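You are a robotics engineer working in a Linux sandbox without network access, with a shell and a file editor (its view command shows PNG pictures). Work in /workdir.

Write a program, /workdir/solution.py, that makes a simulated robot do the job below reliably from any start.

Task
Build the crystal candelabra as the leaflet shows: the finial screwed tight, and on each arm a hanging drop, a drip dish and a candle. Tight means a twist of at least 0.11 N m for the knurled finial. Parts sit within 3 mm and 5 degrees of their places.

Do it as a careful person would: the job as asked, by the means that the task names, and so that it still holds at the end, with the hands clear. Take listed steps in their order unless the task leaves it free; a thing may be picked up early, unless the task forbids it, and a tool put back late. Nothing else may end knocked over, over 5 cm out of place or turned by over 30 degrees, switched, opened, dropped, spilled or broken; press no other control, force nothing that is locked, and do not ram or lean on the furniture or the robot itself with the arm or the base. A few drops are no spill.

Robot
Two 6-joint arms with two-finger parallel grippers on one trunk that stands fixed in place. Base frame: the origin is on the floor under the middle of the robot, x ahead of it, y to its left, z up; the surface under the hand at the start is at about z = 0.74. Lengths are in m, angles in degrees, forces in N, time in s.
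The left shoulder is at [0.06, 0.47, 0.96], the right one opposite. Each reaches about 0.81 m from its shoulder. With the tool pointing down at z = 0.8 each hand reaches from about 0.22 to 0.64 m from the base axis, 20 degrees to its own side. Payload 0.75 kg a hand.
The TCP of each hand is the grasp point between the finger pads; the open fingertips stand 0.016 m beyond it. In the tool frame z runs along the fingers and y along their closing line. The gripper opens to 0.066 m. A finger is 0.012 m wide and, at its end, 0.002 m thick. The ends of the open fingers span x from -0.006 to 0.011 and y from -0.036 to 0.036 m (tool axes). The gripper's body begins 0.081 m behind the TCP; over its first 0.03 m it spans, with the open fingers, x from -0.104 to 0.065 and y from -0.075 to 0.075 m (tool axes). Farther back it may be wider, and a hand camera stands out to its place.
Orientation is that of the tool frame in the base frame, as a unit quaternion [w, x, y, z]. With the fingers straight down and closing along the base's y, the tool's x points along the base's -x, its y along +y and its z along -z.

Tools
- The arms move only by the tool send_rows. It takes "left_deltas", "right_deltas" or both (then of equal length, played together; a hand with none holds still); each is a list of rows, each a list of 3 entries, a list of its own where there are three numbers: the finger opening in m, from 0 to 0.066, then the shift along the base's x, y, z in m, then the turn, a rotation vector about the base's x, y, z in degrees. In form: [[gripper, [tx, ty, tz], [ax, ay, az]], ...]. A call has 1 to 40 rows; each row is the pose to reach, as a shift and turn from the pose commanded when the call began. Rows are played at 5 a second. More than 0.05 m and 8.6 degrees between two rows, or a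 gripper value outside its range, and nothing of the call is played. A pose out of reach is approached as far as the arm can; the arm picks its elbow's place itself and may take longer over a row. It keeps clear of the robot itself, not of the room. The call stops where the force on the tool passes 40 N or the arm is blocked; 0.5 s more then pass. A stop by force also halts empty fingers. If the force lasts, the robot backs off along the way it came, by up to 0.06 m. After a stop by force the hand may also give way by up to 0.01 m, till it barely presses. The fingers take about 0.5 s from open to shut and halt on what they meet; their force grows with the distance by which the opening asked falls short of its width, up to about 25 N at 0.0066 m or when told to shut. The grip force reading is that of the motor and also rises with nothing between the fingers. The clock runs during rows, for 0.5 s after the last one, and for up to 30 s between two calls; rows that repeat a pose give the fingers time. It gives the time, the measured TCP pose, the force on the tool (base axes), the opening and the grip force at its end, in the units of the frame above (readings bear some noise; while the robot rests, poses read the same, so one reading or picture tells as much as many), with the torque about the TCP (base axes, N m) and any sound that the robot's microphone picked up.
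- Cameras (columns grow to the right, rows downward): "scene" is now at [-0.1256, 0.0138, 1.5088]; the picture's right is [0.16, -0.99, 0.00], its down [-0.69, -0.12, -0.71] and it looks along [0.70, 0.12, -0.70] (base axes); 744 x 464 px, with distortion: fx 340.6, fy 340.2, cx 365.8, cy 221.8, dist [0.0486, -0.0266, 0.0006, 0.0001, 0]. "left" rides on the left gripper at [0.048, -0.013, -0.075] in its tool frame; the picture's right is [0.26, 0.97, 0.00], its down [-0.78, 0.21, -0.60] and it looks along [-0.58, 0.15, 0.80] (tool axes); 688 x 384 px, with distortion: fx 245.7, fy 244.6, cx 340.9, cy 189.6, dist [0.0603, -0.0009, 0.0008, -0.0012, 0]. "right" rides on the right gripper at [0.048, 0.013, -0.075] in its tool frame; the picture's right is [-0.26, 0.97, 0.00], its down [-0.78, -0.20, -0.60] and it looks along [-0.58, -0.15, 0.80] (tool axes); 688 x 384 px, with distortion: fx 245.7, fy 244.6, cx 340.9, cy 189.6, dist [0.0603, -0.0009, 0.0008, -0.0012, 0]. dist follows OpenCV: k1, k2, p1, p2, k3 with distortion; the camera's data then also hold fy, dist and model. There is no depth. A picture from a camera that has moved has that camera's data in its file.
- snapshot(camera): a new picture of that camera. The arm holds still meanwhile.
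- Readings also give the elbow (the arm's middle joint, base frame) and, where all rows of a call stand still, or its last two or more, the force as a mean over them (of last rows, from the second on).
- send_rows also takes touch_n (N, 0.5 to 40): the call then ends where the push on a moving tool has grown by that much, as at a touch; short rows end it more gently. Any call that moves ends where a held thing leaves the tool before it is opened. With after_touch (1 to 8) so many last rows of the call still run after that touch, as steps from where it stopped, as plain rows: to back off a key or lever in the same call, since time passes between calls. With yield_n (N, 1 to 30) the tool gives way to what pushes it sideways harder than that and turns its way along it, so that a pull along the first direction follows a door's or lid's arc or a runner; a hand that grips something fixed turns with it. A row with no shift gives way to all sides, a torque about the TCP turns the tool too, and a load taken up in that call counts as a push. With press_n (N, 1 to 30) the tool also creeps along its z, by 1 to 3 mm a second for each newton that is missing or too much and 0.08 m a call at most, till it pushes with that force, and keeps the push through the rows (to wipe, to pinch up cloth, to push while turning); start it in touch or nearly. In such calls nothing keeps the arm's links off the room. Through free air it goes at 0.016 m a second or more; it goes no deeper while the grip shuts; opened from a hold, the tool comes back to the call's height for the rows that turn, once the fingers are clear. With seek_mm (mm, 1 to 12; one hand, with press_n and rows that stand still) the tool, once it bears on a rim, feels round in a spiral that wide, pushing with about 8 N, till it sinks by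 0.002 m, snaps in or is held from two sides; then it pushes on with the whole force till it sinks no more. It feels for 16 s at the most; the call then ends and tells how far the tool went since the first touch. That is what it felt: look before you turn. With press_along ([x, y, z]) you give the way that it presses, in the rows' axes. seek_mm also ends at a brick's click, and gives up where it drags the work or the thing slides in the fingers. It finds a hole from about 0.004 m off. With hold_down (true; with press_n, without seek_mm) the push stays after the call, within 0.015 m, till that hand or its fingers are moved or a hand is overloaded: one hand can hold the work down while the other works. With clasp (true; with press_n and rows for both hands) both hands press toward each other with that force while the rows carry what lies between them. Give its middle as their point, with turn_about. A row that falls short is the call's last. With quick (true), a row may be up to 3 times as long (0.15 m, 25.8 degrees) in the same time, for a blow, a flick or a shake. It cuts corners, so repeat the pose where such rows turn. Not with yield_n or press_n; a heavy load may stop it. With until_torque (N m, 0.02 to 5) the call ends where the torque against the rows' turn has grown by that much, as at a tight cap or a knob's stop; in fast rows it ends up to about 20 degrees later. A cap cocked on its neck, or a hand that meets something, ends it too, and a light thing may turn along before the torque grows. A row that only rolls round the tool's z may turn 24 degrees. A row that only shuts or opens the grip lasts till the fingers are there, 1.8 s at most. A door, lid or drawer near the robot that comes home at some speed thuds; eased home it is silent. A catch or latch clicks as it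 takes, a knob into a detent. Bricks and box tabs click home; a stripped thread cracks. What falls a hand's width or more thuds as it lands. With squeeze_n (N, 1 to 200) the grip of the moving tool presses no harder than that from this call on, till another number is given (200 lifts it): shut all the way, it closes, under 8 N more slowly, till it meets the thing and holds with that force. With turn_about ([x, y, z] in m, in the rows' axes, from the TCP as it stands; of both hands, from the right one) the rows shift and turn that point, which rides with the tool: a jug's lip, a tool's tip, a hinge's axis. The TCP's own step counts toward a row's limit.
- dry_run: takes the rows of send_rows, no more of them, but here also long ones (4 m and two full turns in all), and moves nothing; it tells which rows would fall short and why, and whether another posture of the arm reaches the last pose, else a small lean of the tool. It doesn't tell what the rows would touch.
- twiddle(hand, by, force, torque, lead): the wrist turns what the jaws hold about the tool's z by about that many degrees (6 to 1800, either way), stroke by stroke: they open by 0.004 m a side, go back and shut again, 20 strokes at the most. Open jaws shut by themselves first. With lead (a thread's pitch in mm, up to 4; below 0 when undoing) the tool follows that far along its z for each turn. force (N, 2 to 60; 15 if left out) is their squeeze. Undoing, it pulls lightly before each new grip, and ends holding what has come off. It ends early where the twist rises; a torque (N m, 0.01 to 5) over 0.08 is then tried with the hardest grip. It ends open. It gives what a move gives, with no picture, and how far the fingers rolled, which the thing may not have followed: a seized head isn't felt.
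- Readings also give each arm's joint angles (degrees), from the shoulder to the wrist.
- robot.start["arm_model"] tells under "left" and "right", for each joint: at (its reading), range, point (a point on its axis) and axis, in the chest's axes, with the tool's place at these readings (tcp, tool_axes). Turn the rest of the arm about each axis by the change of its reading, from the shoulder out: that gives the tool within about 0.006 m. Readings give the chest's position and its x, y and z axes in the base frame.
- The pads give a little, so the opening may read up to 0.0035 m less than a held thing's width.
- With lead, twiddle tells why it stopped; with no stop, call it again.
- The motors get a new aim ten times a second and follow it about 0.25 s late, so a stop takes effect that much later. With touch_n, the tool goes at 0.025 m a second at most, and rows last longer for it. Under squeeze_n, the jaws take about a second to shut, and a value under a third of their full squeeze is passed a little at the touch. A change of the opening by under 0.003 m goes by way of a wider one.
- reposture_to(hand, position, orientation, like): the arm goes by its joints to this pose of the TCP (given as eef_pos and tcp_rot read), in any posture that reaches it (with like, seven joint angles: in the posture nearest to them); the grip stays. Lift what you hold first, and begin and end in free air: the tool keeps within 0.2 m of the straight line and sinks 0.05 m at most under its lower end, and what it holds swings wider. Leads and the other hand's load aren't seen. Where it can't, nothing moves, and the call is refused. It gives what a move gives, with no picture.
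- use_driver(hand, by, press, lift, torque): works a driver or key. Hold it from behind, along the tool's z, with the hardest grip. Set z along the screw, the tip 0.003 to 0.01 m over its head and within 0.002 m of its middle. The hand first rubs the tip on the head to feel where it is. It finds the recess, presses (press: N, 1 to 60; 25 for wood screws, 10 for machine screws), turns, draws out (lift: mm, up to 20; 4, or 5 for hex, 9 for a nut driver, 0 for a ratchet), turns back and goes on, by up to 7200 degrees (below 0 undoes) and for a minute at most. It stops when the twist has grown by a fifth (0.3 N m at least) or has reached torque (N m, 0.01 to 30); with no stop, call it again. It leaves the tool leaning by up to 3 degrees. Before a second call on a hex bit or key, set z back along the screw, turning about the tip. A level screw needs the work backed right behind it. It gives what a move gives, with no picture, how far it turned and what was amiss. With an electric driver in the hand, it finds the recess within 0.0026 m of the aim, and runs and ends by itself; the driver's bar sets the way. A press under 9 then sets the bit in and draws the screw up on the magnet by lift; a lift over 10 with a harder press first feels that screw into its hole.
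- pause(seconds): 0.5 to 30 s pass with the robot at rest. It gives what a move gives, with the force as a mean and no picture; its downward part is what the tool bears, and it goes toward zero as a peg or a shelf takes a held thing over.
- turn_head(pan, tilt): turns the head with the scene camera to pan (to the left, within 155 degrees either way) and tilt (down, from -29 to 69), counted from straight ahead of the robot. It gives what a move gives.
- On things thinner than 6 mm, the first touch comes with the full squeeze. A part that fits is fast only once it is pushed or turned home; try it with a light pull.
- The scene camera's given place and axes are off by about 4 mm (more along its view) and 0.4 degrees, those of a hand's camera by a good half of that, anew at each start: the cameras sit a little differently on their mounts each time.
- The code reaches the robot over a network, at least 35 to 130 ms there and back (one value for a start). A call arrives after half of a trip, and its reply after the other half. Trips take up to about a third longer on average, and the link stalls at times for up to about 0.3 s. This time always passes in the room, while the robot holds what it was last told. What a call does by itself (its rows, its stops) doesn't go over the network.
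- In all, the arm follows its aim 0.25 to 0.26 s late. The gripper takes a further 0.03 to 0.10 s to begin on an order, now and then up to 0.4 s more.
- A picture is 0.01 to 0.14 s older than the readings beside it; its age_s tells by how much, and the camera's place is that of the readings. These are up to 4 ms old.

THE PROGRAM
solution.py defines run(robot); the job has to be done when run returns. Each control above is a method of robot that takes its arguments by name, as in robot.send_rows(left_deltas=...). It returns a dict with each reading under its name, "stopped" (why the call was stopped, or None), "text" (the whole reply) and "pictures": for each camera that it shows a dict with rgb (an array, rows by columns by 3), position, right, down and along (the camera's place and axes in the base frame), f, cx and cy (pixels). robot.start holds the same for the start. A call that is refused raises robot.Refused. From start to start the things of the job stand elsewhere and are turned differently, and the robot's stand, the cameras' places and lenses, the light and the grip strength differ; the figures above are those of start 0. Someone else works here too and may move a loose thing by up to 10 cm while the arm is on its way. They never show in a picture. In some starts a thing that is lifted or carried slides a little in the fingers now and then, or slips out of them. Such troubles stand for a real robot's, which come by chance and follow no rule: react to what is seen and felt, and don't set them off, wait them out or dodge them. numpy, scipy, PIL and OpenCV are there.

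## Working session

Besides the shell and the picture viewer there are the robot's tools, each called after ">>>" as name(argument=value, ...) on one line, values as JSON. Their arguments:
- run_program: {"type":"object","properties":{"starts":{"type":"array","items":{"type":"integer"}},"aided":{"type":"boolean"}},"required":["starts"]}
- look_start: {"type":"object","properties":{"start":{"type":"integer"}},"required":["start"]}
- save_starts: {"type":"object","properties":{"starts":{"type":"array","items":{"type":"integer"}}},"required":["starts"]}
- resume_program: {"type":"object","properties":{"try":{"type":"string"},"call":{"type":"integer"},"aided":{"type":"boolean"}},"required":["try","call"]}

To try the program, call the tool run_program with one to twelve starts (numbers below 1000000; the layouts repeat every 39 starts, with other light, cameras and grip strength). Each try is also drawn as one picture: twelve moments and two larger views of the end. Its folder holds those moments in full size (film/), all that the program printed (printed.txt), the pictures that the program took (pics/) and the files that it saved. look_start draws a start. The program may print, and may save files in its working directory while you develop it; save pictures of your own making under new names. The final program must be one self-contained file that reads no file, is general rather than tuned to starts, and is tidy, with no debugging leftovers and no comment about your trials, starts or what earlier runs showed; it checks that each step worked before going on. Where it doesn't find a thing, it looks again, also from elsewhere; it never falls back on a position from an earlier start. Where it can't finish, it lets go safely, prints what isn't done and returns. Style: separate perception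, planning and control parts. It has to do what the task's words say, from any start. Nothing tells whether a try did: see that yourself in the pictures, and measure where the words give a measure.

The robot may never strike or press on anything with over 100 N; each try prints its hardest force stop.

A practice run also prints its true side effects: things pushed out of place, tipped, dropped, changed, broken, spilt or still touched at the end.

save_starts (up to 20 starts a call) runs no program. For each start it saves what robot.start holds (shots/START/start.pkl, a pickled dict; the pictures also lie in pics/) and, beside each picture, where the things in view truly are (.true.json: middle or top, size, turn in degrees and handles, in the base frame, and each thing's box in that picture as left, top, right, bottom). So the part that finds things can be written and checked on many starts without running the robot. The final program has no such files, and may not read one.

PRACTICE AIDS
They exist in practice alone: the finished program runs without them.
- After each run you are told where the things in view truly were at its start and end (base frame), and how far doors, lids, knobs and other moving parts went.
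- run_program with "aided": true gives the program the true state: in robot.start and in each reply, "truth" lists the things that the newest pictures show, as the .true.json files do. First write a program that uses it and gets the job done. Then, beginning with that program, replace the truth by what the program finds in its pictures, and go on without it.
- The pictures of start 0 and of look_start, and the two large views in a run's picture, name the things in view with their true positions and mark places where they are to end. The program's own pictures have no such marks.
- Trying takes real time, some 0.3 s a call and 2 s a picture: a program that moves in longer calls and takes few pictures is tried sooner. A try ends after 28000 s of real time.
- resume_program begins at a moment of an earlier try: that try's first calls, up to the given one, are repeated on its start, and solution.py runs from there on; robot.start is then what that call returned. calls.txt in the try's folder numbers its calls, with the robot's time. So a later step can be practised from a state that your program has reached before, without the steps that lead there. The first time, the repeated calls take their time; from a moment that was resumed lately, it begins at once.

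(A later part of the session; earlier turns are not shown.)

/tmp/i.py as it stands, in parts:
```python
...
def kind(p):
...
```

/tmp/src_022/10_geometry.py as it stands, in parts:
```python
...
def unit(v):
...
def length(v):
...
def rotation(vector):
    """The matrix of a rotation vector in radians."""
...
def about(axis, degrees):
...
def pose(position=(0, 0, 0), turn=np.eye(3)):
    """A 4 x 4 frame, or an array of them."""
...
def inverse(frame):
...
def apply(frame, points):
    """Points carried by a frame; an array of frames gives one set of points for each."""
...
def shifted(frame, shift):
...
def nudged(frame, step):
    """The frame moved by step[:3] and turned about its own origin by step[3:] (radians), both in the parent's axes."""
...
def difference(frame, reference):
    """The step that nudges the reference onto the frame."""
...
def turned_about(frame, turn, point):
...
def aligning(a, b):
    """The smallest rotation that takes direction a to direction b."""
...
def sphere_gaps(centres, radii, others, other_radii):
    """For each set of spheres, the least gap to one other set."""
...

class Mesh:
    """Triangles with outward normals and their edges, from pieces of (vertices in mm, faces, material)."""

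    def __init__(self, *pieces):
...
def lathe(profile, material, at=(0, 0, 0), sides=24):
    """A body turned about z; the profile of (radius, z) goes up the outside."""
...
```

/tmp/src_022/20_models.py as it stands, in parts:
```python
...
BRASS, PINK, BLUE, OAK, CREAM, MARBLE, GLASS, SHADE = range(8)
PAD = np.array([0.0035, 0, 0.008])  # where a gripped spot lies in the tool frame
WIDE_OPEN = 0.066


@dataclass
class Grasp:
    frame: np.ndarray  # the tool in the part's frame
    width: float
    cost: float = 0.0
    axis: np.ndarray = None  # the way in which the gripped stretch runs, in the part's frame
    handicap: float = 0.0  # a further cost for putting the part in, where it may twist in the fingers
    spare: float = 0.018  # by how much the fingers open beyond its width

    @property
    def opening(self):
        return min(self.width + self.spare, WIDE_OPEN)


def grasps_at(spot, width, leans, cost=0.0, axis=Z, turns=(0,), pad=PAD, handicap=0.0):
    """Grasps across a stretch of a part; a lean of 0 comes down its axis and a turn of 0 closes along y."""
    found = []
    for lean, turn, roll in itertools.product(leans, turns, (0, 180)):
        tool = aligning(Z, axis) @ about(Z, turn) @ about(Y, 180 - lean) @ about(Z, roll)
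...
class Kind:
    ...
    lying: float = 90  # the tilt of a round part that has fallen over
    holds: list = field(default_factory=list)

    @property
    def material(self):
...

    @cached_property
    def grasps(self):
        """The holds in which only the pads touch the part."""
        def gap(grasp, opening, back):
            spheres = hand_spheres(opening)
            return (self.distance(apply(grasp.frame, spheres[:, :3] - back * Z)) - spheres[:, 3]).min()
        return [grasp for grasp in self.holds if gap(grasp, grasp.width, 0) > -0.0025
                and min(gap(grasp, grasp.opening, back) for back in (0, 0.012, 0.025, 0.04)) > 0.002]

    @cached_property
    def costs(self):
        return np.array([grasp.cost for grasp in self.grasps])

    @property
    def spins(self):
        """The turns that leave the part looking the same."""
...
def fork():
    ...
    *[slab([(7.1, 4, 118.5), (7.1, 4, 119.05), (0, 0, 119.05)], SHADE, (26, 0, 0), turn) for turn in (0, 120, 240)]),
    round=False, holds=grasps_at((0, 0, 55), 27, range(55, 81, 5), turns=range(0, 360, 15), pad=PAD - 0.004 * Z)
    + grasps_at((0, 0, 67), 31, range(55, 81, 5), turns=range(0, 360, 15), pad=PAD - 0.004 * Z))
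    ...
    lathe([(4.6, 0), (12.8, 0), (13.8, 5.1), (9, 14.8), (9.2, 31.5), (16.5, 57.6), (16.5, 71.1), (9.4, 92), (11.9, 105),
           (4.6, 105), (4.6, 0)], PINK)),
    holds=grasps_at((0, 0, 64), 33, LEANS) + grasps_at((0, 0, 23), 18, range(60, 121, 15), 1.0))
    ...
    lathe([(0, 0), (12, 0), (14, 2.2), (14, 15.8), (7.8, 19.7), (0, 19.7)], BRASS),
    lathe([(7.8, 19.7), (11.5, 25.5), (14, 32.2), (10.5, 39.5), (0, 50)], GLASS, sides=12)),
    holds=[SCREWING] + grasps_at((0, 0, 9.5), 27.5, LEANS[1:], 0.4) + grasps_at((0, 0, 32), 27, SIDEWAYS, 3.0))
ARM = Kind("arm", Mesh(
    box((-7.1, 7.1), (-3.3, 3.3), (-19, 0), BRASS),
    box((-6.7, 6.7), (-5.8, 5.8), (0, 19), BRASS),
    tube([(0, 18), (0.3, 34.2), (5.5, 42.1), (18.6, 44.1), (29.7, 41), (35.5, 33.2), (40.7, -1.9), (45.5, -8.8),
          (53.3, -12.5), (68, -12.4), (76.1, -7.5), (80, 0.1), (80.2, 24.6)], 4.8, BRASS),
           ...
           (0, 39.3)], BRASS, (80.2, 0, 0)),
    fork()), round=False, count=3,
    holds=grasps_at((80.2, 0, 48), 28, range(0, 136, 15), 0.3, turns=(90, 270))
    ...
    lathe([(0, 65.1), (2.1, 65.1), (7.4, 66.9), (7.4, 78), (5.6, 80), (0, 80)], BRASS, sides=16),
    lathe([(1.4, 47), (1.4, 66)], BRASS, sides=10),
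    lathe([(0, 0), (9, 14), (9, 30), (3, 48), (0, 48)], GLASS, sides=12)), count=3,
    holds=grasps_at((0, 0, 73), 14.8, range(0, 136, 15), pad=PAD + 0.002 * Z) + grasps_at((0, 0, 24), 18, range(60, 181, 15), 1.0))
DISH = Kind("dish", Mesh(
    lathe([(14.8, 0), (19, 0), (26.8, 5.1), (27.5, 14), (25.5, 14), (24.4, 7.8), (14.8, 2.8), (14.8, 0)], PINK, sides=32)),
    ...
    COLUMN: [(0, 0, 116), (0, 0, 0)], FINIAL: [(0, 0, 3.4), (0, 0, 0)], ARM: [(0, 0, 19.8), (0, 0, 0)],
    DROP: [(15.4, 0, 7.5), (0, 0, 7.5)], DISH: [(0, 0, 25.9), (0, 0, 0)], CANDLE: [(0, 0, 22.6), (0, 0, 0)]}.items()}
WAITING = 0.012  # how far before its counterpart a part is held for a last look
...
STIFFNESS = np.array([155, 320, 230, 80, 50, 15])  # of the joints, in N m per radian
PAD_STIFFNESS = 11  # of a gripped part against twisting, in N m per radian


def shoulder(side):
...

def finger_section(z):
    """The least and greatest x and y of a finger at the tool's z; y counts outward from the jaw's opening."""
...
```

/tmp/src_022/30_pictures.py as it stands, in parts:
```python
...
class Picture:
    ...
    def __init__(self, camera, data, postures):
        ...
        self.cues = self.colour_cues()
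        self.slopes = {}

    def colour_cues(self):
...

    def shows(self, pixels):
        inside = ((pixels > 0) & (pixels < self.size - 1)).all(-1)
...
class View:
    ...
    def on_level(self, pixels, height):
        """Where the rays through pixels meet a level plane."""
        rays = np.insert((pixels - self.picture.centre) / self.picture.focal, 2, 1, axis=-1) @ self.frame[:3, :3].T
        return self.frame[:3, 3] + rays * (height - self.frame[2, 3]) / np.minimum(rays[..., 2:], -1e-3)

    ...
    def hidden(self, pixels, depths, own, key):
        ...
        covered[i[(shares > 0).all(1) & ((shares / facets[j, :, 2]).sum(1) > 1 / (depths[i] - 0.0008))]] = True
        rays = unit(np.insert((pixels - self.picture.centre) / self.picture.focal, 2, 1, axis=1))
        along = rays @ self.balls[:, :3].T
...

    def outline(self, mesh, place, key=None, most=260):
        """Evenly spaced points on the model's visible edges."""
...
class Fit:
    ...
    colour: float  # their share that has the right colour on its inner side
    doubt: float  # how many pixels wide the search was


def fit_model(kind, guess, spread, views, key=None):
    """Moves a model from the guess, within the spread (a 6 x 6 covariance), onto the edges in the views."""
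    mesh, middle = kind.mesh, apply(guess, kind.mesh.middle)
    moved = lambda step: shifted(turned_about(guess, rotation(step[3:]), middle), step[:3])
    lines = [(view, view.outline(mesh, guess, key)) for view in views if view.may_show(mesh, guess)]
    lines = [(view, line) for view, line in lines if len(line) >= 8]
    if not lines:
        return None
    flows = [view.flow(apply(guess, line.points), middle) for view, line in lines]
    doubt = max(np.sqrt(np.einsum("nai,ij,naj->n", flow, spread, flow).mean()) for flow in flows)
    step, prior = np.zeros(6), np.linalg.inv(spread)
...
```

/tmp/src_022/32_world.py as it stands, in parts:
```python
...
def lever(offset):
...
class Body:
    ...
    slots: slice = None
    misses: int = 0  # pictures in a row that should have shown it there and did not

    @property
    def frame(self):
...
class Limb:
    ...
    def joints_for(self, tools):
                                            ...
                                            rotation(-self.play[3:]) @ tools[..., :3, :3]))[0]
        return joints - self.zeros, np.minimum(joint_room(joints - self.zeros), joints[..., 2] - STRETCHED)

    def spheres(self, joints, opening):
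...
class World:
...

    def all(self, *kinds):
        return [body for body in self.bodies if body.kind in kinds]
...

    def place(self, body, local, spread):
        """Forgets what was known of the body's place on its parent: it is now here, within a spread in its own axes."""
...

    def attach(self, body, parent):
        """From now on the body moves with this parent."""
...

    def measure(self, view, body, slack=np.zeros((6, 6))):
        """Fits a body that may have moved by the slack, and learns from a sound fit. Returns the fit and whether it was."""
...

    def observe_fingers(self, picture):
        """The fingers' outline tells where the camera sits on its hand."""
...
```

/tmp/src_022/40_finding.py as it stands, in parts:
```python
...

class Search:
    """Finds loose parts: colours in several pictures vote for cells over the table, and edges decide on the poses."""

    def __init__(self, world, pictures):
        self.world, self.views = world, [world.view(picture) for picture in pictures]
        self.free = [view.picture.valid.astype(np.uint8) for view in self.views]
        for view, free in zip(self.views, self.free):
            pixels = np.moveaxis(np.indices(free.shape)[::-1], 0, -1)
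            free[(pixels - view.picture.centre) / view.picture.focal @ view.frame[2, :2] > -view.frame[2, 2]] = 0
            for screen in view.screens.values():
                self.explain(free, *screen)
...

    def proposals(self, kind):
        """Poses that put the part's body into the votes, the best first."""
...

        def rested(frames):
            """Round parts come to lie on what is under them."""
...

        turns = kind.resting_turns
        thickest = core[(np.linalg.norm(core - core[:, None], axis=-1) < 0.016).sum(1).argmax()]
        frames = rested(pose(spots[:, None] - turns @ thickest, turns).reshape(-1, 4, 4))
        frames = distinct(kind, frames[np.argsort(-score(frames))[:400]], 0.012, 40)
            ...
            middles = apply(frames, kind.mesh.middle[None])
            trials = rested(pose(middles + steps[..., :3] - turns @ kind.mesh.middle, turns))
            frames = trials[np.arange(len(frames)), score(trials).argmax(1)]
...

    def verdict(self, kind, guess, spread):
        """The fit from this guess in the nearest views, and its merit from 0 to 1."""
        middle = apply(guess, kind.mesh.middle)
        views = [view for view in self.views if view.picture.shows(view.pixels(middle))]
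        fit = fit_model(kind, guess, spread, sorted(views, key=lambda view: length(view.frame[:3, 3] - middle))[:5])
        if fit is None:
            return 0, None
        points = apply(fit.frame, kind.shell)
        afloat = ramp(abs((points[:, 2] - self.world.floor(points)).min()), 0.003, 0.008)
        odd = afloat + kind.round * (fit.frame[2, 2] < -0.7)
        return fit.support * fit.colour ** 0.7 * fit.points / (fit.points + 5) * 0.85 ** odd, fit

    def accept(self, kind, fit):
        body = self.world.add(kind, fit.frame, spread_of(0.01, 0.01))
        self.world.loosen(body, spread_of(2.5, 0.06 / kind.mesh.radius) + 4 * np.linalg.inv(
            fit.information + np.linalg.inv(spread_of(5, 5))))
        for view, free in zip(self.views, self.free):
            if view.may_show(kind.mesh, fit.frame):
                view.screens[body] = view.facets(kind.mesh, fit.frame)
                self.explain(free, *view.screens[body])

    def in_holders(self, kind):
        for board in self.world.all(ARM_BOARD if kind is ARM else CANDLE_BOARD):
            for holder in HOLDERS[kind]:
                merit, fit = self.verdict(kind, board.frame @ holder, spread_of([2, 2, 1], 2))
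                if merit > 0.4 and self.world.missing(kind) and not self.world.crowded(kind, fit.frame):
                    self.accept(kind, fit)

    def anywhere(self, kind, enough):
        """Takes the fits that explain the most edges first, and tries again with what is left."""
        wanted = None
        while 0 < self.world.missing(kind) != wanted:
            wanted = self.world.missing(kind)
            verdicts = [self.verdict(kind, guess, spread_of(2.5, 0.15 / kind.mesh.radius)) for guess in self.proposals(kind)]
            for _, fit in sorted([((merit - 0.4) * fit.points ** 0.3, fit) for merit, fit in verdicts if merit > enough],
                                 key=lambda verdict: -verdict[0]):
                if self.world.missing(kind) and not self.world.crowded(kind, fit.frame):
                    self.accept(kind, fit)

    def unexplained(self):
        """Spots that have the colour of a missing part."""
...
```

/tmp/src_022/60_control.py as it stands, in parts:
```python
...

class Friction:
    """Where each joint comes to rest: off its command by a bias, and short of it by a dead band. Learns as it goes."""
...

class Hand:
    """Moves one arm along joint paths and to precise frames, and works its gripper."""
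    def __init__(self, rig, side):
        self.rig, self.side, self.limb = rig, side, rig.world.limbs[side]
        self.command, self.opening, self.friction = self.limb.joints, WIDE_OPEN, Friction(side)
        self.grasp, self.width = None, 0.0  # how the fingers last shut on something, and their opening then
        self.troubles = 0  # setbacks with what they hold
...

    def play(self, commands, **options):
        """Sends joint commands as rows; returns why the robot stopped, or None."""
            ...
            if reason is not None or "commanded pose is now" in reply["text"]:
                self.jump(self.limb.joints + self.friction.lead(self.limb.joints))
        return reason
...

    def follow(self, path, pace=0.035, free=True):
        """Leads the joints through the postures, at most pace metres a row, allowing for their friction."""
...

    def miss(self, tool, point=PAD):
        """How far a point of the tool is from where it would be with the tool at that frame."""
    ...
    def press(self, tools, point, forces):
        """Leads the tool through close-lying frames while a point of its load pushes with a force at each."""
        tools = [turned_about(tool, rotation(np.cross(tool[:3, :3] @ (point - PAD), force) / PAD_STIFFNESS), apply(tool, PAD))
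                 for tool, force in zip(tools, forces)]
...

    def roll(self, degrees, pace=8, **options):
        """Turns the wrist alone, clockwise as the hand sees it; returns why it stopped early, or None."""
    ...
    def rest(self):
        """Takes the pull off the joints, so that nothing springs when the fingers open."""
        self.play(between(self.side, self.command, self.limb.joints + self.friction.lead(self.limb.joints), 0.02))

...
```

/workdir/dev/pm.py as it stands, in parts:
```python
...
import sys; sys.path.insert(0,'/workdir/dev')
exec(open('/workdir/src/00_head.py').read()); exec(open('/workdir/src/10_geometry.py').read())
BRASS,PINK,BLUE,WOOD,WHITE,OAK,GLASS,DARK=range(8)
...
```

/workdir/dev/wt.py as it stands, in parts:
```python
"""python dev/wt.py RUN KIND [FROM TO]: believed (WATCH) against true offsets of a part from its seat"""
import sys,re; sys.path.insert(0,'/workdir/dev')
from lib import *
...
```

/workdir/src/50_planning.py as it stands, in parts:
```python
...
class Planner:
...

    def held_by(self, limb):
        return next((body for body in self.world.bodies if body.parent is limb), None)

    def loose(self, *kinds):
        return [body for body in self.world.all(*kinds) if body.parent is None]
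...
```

```bash
cd /workdir; cat > /tmp/e1.py <<'EOF'
import sys; sys.path.insert(0,'/workdir/dev')
from ed import edit
edit('src/10_geometry.py',
('''class Mesh:''','''def screened(eyes, points, balls):
    """For each eye and point, whether one of the balls (x, y, z, radius) lies between them."""
    rays, centres = points - eyes[..., None, :], balls[:, :3] - eyes[..., None, :]
    along = unit(rays) @ np.swapaxes(centres, -1, -2)
    aside = (centres ** 2).sum(-1)[..., None, :] - along ** 2
    return ((aside < balls[:, 3] ** 2) & (along > 0) & (along ** 2 < (rays ** 2).sum(-1)[..., None])).any(-1)


class Mesh:'''))
edit('src/20_models.py',
('''WIDE_OPEN = 0.066
''','''WIDE_OPEN = 0.066
SPARE = 0.018  # by how much the fingers open beyond the width of a part
'''),
('''    spare: float = 0.018  # by how much the fingers open beyond its width
''','''    spare: float = SPARE
'''),
('''    holds: list = field(default_factory=list)

''','''    weight: float = 0.4  # in N
    leeway: float = 0.003  # by how much the gripped width may differ from the grasp's
    holds: list = field(default_factory=list)

'''),
(('''    @cached_property
    def holding_hands''','''    @cached_property
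    def core'''),'''    @cached_property
    def holding_hands(self):
        """The middles of the gripper's spheres in each grasp."""
        return np.array([apply(grasp.frame, working_hand(grasp.width)[:, :3]) for grasp in self.grasps])

    @cache
    def partners(self, index):
        """Which grasps leave room for the other hand to take the part over with this one."""
        grasp = self.grasps[index]
        spheres = working_hand(grasp.width)
        return np.any([sphere_gaps(self.holding_hands, spheres[:, 3], centres, spheres[:, 3]) > HAND_GAP + 0.001
                       for centres in apply(self.spins[::2] @ grasp.frame, spheres[:, :3])], axis=0)

'''),
('''    round=False, holds=grasps_at((0, 0, 55), 27, range(55, 81, 5)''','''    round=False, leeway=0.0055,
    holds=grasps_at((0, 0, 55), 27, range(55, 81, 5)'''),
('''           (4.6, 105), (4.6, 0)], PINK)),''','''           (4.6, 105), (4.6, 0)], PINK)), weight=1.4,'''),
('''(0, 50)], GLASS, sides=12)),''','''(0, 50)], GLASS, sides=12)), weight=1.4,'''),
('''    fork()), round=False, count=3,''','''    fork()), round=False, count=3, weight=1.6,'''),
('''    lathe([(1.4, 47), (1.4, 66)], BRASS, sides=10),
    lathe([(0, 0), (9, 14), (9, 30), (3, 48), (0, 48)], GLASS, sides=12)), count=3,''','''    lathe([(1.4, 51), (1.4, 66)], BRASS, sides=10),
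    lathe([(0, 0), (9, 14), (8, 42.5), (1.5, 51.5), (0, 51.5)], GLASS, sides=12)), count=3,'''),
('''pad=PAD + 0.002 * Z) + grasps_at((0, 0, 24), 18, range(60, 181, 15), 1.0))''','''pad=PAD + 0.002 * Z)
    + grasps_at((0, 0, 24), 17.5, range(60, 181, 15), 1.0))'''),
('''DROP: [(15.4, 0, 7.5), (0, 0, 7.5)]''','''DROP: [(15.4, 0, 6.3), (0, 0, 6.3)]'''),
('''PAD_STIFFNESS = 11  # of a gripped part against twisting, in N m per radian
''','''PAD_STIFFNESS = 11  # of a gripped part against twisting, in N m per radian
HAND_GAP = 0.005  # the least room between two hands that hold the same part
'''),
('''def finger_section(z):''','''def lead(side, joints, directions, weight):
    """By how many degrees the joints must be led on against the weight of hand and load, and against their friction
    as they move in these directions."""
    arm = levers(side, joints, -HAND / 2 * Z)[:, 2]
    sag = [0, 0.2, -0.1, 0, 0, 0] + arm * [0, 3.26, 0.94, 4.9, 2.28, 0]
    friction = [0.14, 0.25, 0.37, 0.13, 0.19, 0.15] + np.abs(arm) * [0, 1.8, 0, 1.14, 0, 0]
    return sag + directions * friction + strain(side, joints, PAD, weight * Z)


def finger_section(z):'''),
)
s=open('/workdir/src/20_models.py').read().rstrip('\n')+'''


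def working_hand(width):
    """The gripper's spheres with the fingers both shut on a width and opened round it."""
    return np.r_[hand_spheres(min(width + SPARE, WIDE_OPEN))[:-len(HOUSING)], hand_spheres(width)]
'''
open('/workdir/src/20_models.py','w').write(s)
edit('src/30_pictures.py',
('''        self.slopes = {}
''','''        self.slopes, self.made_out = {}, set()
'''),
(('''        rays = unit(np.insert((pixels - self.picture.centre)''','''    def outline'''),'''        return covered | screened(np.zeros(3), self.picture.rays(pixels) * depths[:, None], self.balls)

'''),
('''        rays = np.insert((pixels - self.picture.centre) / self.picture.focal, 2, 1, axis=-1) @ self.frame[:3, :3].T
''','''        rays = self.picture.rays(pixels) @ self.frame[:3, :3].T
'''),
('''    def shows(self, pixels):''','''    def rays(self, pixels):
        return np.insert((pixels - self.centre) / self.focal, 2, 1, axis=-1)

    def shows(self, pixels):'''),
('''    doubt: float  # how many pixels wide the search was
''','''    doubt: float  # how many pixels wide the search was

    @property
    def sound(self):
        return (self.support > 0.45 and self.colour > 0.55 - 0.3 * ramp(self.support, 0.68, 0.85)
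                and self.surprise < 30 and self.points * self.support > min(4 * self.doubt, 40))

    @property
    def amiss(self):
        """Whether the picture speaks against the thing being there."""
        agreement = self.support * max(self.colour, ramp(self.support, 0.65, 0.9))
        return self.points > 25 and agreement < 0.3 or self.points > 80 and self.support < 0.45
'''))
edit('src/32_world.py',
('''    misses: int = 0  # pictures in a row that should have shown it there and did not
''','''    misses: int = 0  # pictures in a row that should have shown it there and did not
    sure: bool = False  # whether it is certain which way round it lies
'''),
('''        return joints - self.zeros, np.minimum(joint_room(joints - self.zeros), joints[..., 2] - STRETCHED)
''','''        bend = joints[..., 2] - STRETCHED
        return joints - self.zeros, np.min([joint_room(joints - self.zeros), bend, 0.6 * bend], axis=0)
'''),
('''    def all(self, *kinds):''','''    def held_by(self, limb):
        return next((body for body in self.bodies if body.parent is limb), None)

    def all(self, *kinds):'''),
(('''    def place(self, body, local, spread):''','''    def attach'''),'''    def place(self, body, local, spread, pivot=np.zeros(3)):
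        """Forgets what was known of the body's place on its parent: it is now here, within a spread about a point of it."""
        body.local, carry = local, lever(-pivot)
        self.covariance[body.slots] = self.covariance[:, body.slots] = 0
        self.covariance[body.slots, body.slots] = turned_spread(carry @ spread @ carry.T, local[:3, :3])

'''),
(('''    def measure(self''','''    def observe_fingers'''),'''    def measure(self, view, body, slack):
        """Fits a body that may have moved by the slack, and learns from the fit if it is sound."""
        camera, radius = self.cameras[view.picture.camera], body.kind.mesh.radius
        view.frame, view.to_camera = camera.frame, inverse(camera.frame)
        sight = body.middle - view.frame[:3, 3]
        floor = turned_spread(spread_of(length(sight) * np.array([0.8, 0.8, 1.5 + 0.25 / radius]), 0.012 / radius),
                              aligning(Z, sight))
        rows = self.relative_motion(body, camera, body.middle)
        spread = rows @ self.covariance @ rows.T + 4 * floor
        fit = fit_model(body.kind, body.frame, spread + slack, [view], body)
        if fit is not None and fit.sound:
            if fit.step @ fit.information @ np.linalg.solve(np.eye(6) + spread @ fit.information, fit.step) > 12:
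                self.loosen(body, slack)
            self.fuse(rows, fit.information, fit.pull, floor + np.diag((0.03 * fit.step) ** 2))
            view.screens[body] = view.facets(body.kind.mesh, body.frame)
        return fit

    def observe(self, picture, slacks={}):
        """Learns from a fresh picture: from the things that show most first, and from those with a slack last."""
        view = self.view(picture)
        shown = {body: len(view.outline(body.kind.mesh, body.frame, body, 1)) for body in self.bodies if body in view.screens
                 and (picture.camera == "scene" or length(body.middle - view.frame[:3, 3]) - body.kind.mesh.radius < 0.35)}
        for body in sorted(shown, key=lambda body: (body in slacks, -shown[body])):
            fit = self.measure(view, body, slacks.get(body, np.zeros((6, 6))))
            if not (fit and fit.sound) and body in slacks:
                fit = self.measure(view, body, 12 * slacks[body])
            if fit and fit.sound:
                body.misses = 0
                picture.made_out.add(body)
            elif fit and fit.amiss:
                body.misses += 1
        return picture

'''))
edit('src/40_finding.py',
('''    def __init__(self, world, pictures):
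        self.world, self.views = world, [world.view(picture) for picture in pictures]
''','''    def __init__(self, world, pictures, without=()):
        self.world, self.views = world, [world.view(picture, without) for picture in pictures]
'''),
('''            free[(pixels - view.picture.centre) / view.picture.focal @ view.frame[2, :2] > -view.frame[2, 2]] = 0
''','''            free[view.picture.rays(pixels) @ view.frame[2, :3] > 0] = 0
'''),
(('''        def rested(frames):''','''        turns = kind.resting_turns'''),''),
('''        frames = rested(pose(spots''','''        frames = self.rested(kind, pose(spots'''),
('''            trials = rested(pose(''','''            trials = self.rested(kind, pose('''),
('''    def proposals(self, kind):''','''    def rested(self, kind, frames):
        """Round parts come to lie on what is under them."""
        points = apply(frames, kind.shell)
        return shifted(frames, np.multiply.outer((self.world.floor(points) - points[..., 2]).max(-1), Z)) if kind.round else frames

    def lookalikes(self, kind, frame):
        """Other ways round in which a round part may lie where it seems to be: end for end, and upright."""
        turns = np.array([frame[:3, :3] @ about(X, 180), np.eye(3)])
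        frames = pose(apply(frame, kind.mesh.middle) - turns @ kind.mesh.middle, turns)
        return [frames[0], self.rested(kind, frames[1])] if kind.round else []

    def proposals(self, kind):'''),
(('''    def verdict(self''','''    def unexplained'''),'''    def verdict(self, kind, guess, spread):
        """The fit from this guess in the nearest views, and how good it is."""
        middle = apply(guess, kind.mesh.middle)
        views = sorted(self.views, key=lambda view: length(view.frame[:3, 3] - middle) - view.picture.shows(view.pixels(middle)))
        fit = fit_model(kind, guess, spread, views[:5])
        if fit is None:
            return Verdict(-1, 0, None)
        points = apply(fit.frame, kind.shell)
        afloat = ramp(abs((points[:, 2] - self.world.floor(points)).min()), 0.003, 0.008)
        odd = afloat + kind.round * (fit.frame[2, 2] < -0.7)
        merit = fit.support * fit.colour ** 0.7 * fit.points / (fit.points + 5) * 0.85 ** odd
        return Verdict((merit - 0.4) * fit.points ** 0.3, merit, fit)

    def ranked(self, kind, guesses):
        verdicts = [self.verdict(kind, guess, spread_of(2.5, 0.15 / kind.mesh.radius)) for guess in guesses]
        return sorted([verdict for verdict in verdicts if verdict.weight > 0], key=lambda verdict: -verdict.weight)

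    def move(self, body, fit):
        base = np.eye(4) if body.parent is None else body.parent.frame
        self.world.place(body, inverse(base) @ fit.frame, spread_of(0.01, 0.01))
        self.world.loosen(body, spread_of(2.5, 0.06 / body.kind.mesh.radius) + 4 * np.linalg.inv(
            fit.information + np.linalg.inv(spread_of(5, 5))))

    def accept(self, kind, fit, sure=False):
        if self.world.missing(kind) and not self.world.crowded(kind, fit.frame):
            body = self.world.add(kind, fit.frame, np.eye(6))
            body.sure = sure
            self.move(body, fit)
            for view, free in zip(self.views, self.free):
                if view.may_show(kind.mesh, fit.frame):
                    view.screens[body] = view.facets(kind.mesh, fit.frame)
                    self.explain(free, *view.screens[body])

    def in_holders(self, kind):
        for board in self.world.all(ARM_BOARD if kind is ARM else CANDLE_BOARD):
            for holder in HOLDERS[kind]:
                verdict = self.verdict(kind, board.frame @ holder, spread_of([2, 2, 1], 2))
                if verdict.merit > 0.4:
                    self.accept(kind, verdict.fit, True)

    def anywhere(self, kind, enough):
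        """Takes the fits that explain the most edges first, and tries again with what is left."""
        wanted = None
        while 0 < self.world.missing(kind) != wanted:
            wanted = self.world.missing(kind)
            verdicts = self.ranked(kind, self.proposals(kind))
            verdicts += self.ranked(kind, [frame for verdict in verdicts[:4] for frame in self.lookalikes(kind, verdict.fit.frame)])
            for verdict in sorted(verdicts, key=lambda verdict: -verdict.weight):
                if verdict.merit > enough:
                    self.accept(kind, verdict.fit)

    def reconsider(self, body, guesses):
        """Moves a known part to a better fit, if one of the guesses leads to one; tells whether it fits anywhere."""
        verdicts = self.ranked(body.kind, [body.frame, *guesses])
        if verdicts and len(distinct(body.kind, np.array([body.frame, verdicts[0].fit.frame]), 0.006, 2)) == 2:
            self.move(body, verdicts[0].fit)
        if verdicts:
            body.misses = 0
        return bool(verdicts)

    def reconsider_loose(self, body):
        near = [frame for frame in self.proposals(body.kind) if length(apply(frame, body.kind.mesh.middle) - body.middle) < 0.03]
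        return self.reconsider(body, near + self.lookalikes(body.kind, body.frame))

'''),
('''class Search:''','''@dataclass
class Verdict:
    weight: float  # above zero if the part may well be there, and the higher the more edges it explains
    merit: float  # from 0 to 1
    fit: Fit


class Search:'''))
edit('src/60_control.py',
(('class Friction:','class Hand:'),''),
('''        self.command, self.opening, self.friction = self.limb.joints, WIDE_OPEN, Friction(side)
''','''        self.command, self.opening = self.limb.joints, WIDE_OPEN
'''),
('''    def play(self, commands, **options):''','''    @property
    def load(self):
        return self.rig.world.held_by(self.limb)

    def aim(self, joints, directions=0):
        """The command at which the joints come to rest here, when they arrive in these directions."""
        return joints + lead(self.side, joints, directions, self.load.kind.weight if self.load else 0)

    def play(self, commands, **options):'''),
('''                self.jump(self.limb.joints + self.friction.lead(self.limb.joints))''','''                self.jump(self.aim(self.limb.joints))'''),
(('''    def follow(self''','''    def miss('''),'''    def drive(self, commands):
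        reason = self.play(commands)
        if reason is not None:
            raise Setback(f"the {self.side} arm stopped: {reason}")

    def follow(self, path, pace=0.035):
        """Leads the joints through the postures, at most pace metres a row, allowing for their friction."""
        last, commands, directions = self.limb.joints, [self.command], np.zeros(6)
        for goal in path:
            way = np.where(np.abs(goal - last) > 0.01, np.sign(goal - last), directions)
            if (way != directions).any():
                commands += between(self.side, commands[-1], self.aim(last, 0.8 * way), 0.04)
            commands += between(self.side, self.aim(last, way), self.aim(goal, way), pace)
            last, directions = goal, way
        self.drive(commands[1:] + commands[-1:] * 2 + [self.aim(last)])

    def postures(self, tools):
        """The postures that take the true tool through these close-lying frames."""
        path, room = self.limb.joints_for(np.array(tools))
        if room.min() < -3.5 or np.abs(np.diff(np.r_[[self.limb.joints], path], axis=0)).max() > 30:
            raise Setback(f"the {self.side} arm cannot reach along the line")
        return path

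    def slide(self, tool, pace=0.008):
        """Moves the true tool along a straight line to this frame."""
        start = self.limb.frame
        step = difference(tool, start)
        count = 1 + int(max(length(step[:3]) / 0.016, length(step[3:]) / 0.1))
        self.follow(self.postures([nudged(start, step * k / count) for k in range(1, count + 1)]), pace)

'''),
(('''        tools = [turned_about(tool, rotation(np.cross''','''    def roll('''),'''        path = self.postures([turned_about(tool, rotation(np.cross(tool[:3, :3] @ (point - PAD), force) / PAD_STIFFNESS),
                                           apply(tool, PAD)) for tool, force in zip(tools, forces)])
        strains = np.array([strain(self.side, joints, point, force) for joints, force in zip(path, forces)])
        ways = np.clip(np.gradient(np.r_[[self.limb.joints], path + strains], axis=0)[1:] / 0.04, -1, 1)
        commands = [self.aim(joints, way) + extra for joints, way, extra in zip(path, ways, strains)]
        steps = zip([self.command] + commands, commands + commands[-1:])
        self.drive([row for start, goal in steps for row in between(self.side, start, goal, 0.02)])

    def haul(self, tool, force):
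        """Draws a heavy thing toward this tool frame, with a force to spare for its friction; True if the arm stopped."""
        goal = self.postures([tool])[0]
        command = self.aim(goal, np.clip((goal - self.limb.joints) / 0.3, -1, 1)) + strain(self.side, goal, PAD, force)
        return self.play(between(self.side, self.command, command, 0.007)) is not None

'''),
('''self.limb.joints + self.friction.lead(self.limb.joints), 0.02))''','''self.aim(self.limb.joints), 0.02))'''),
)
EOF
python /tmp/e1.py; grep -n "on_level" src/*
```

```text
src/30_pictures.py:122:    def on_level(self, pixels, height):
```

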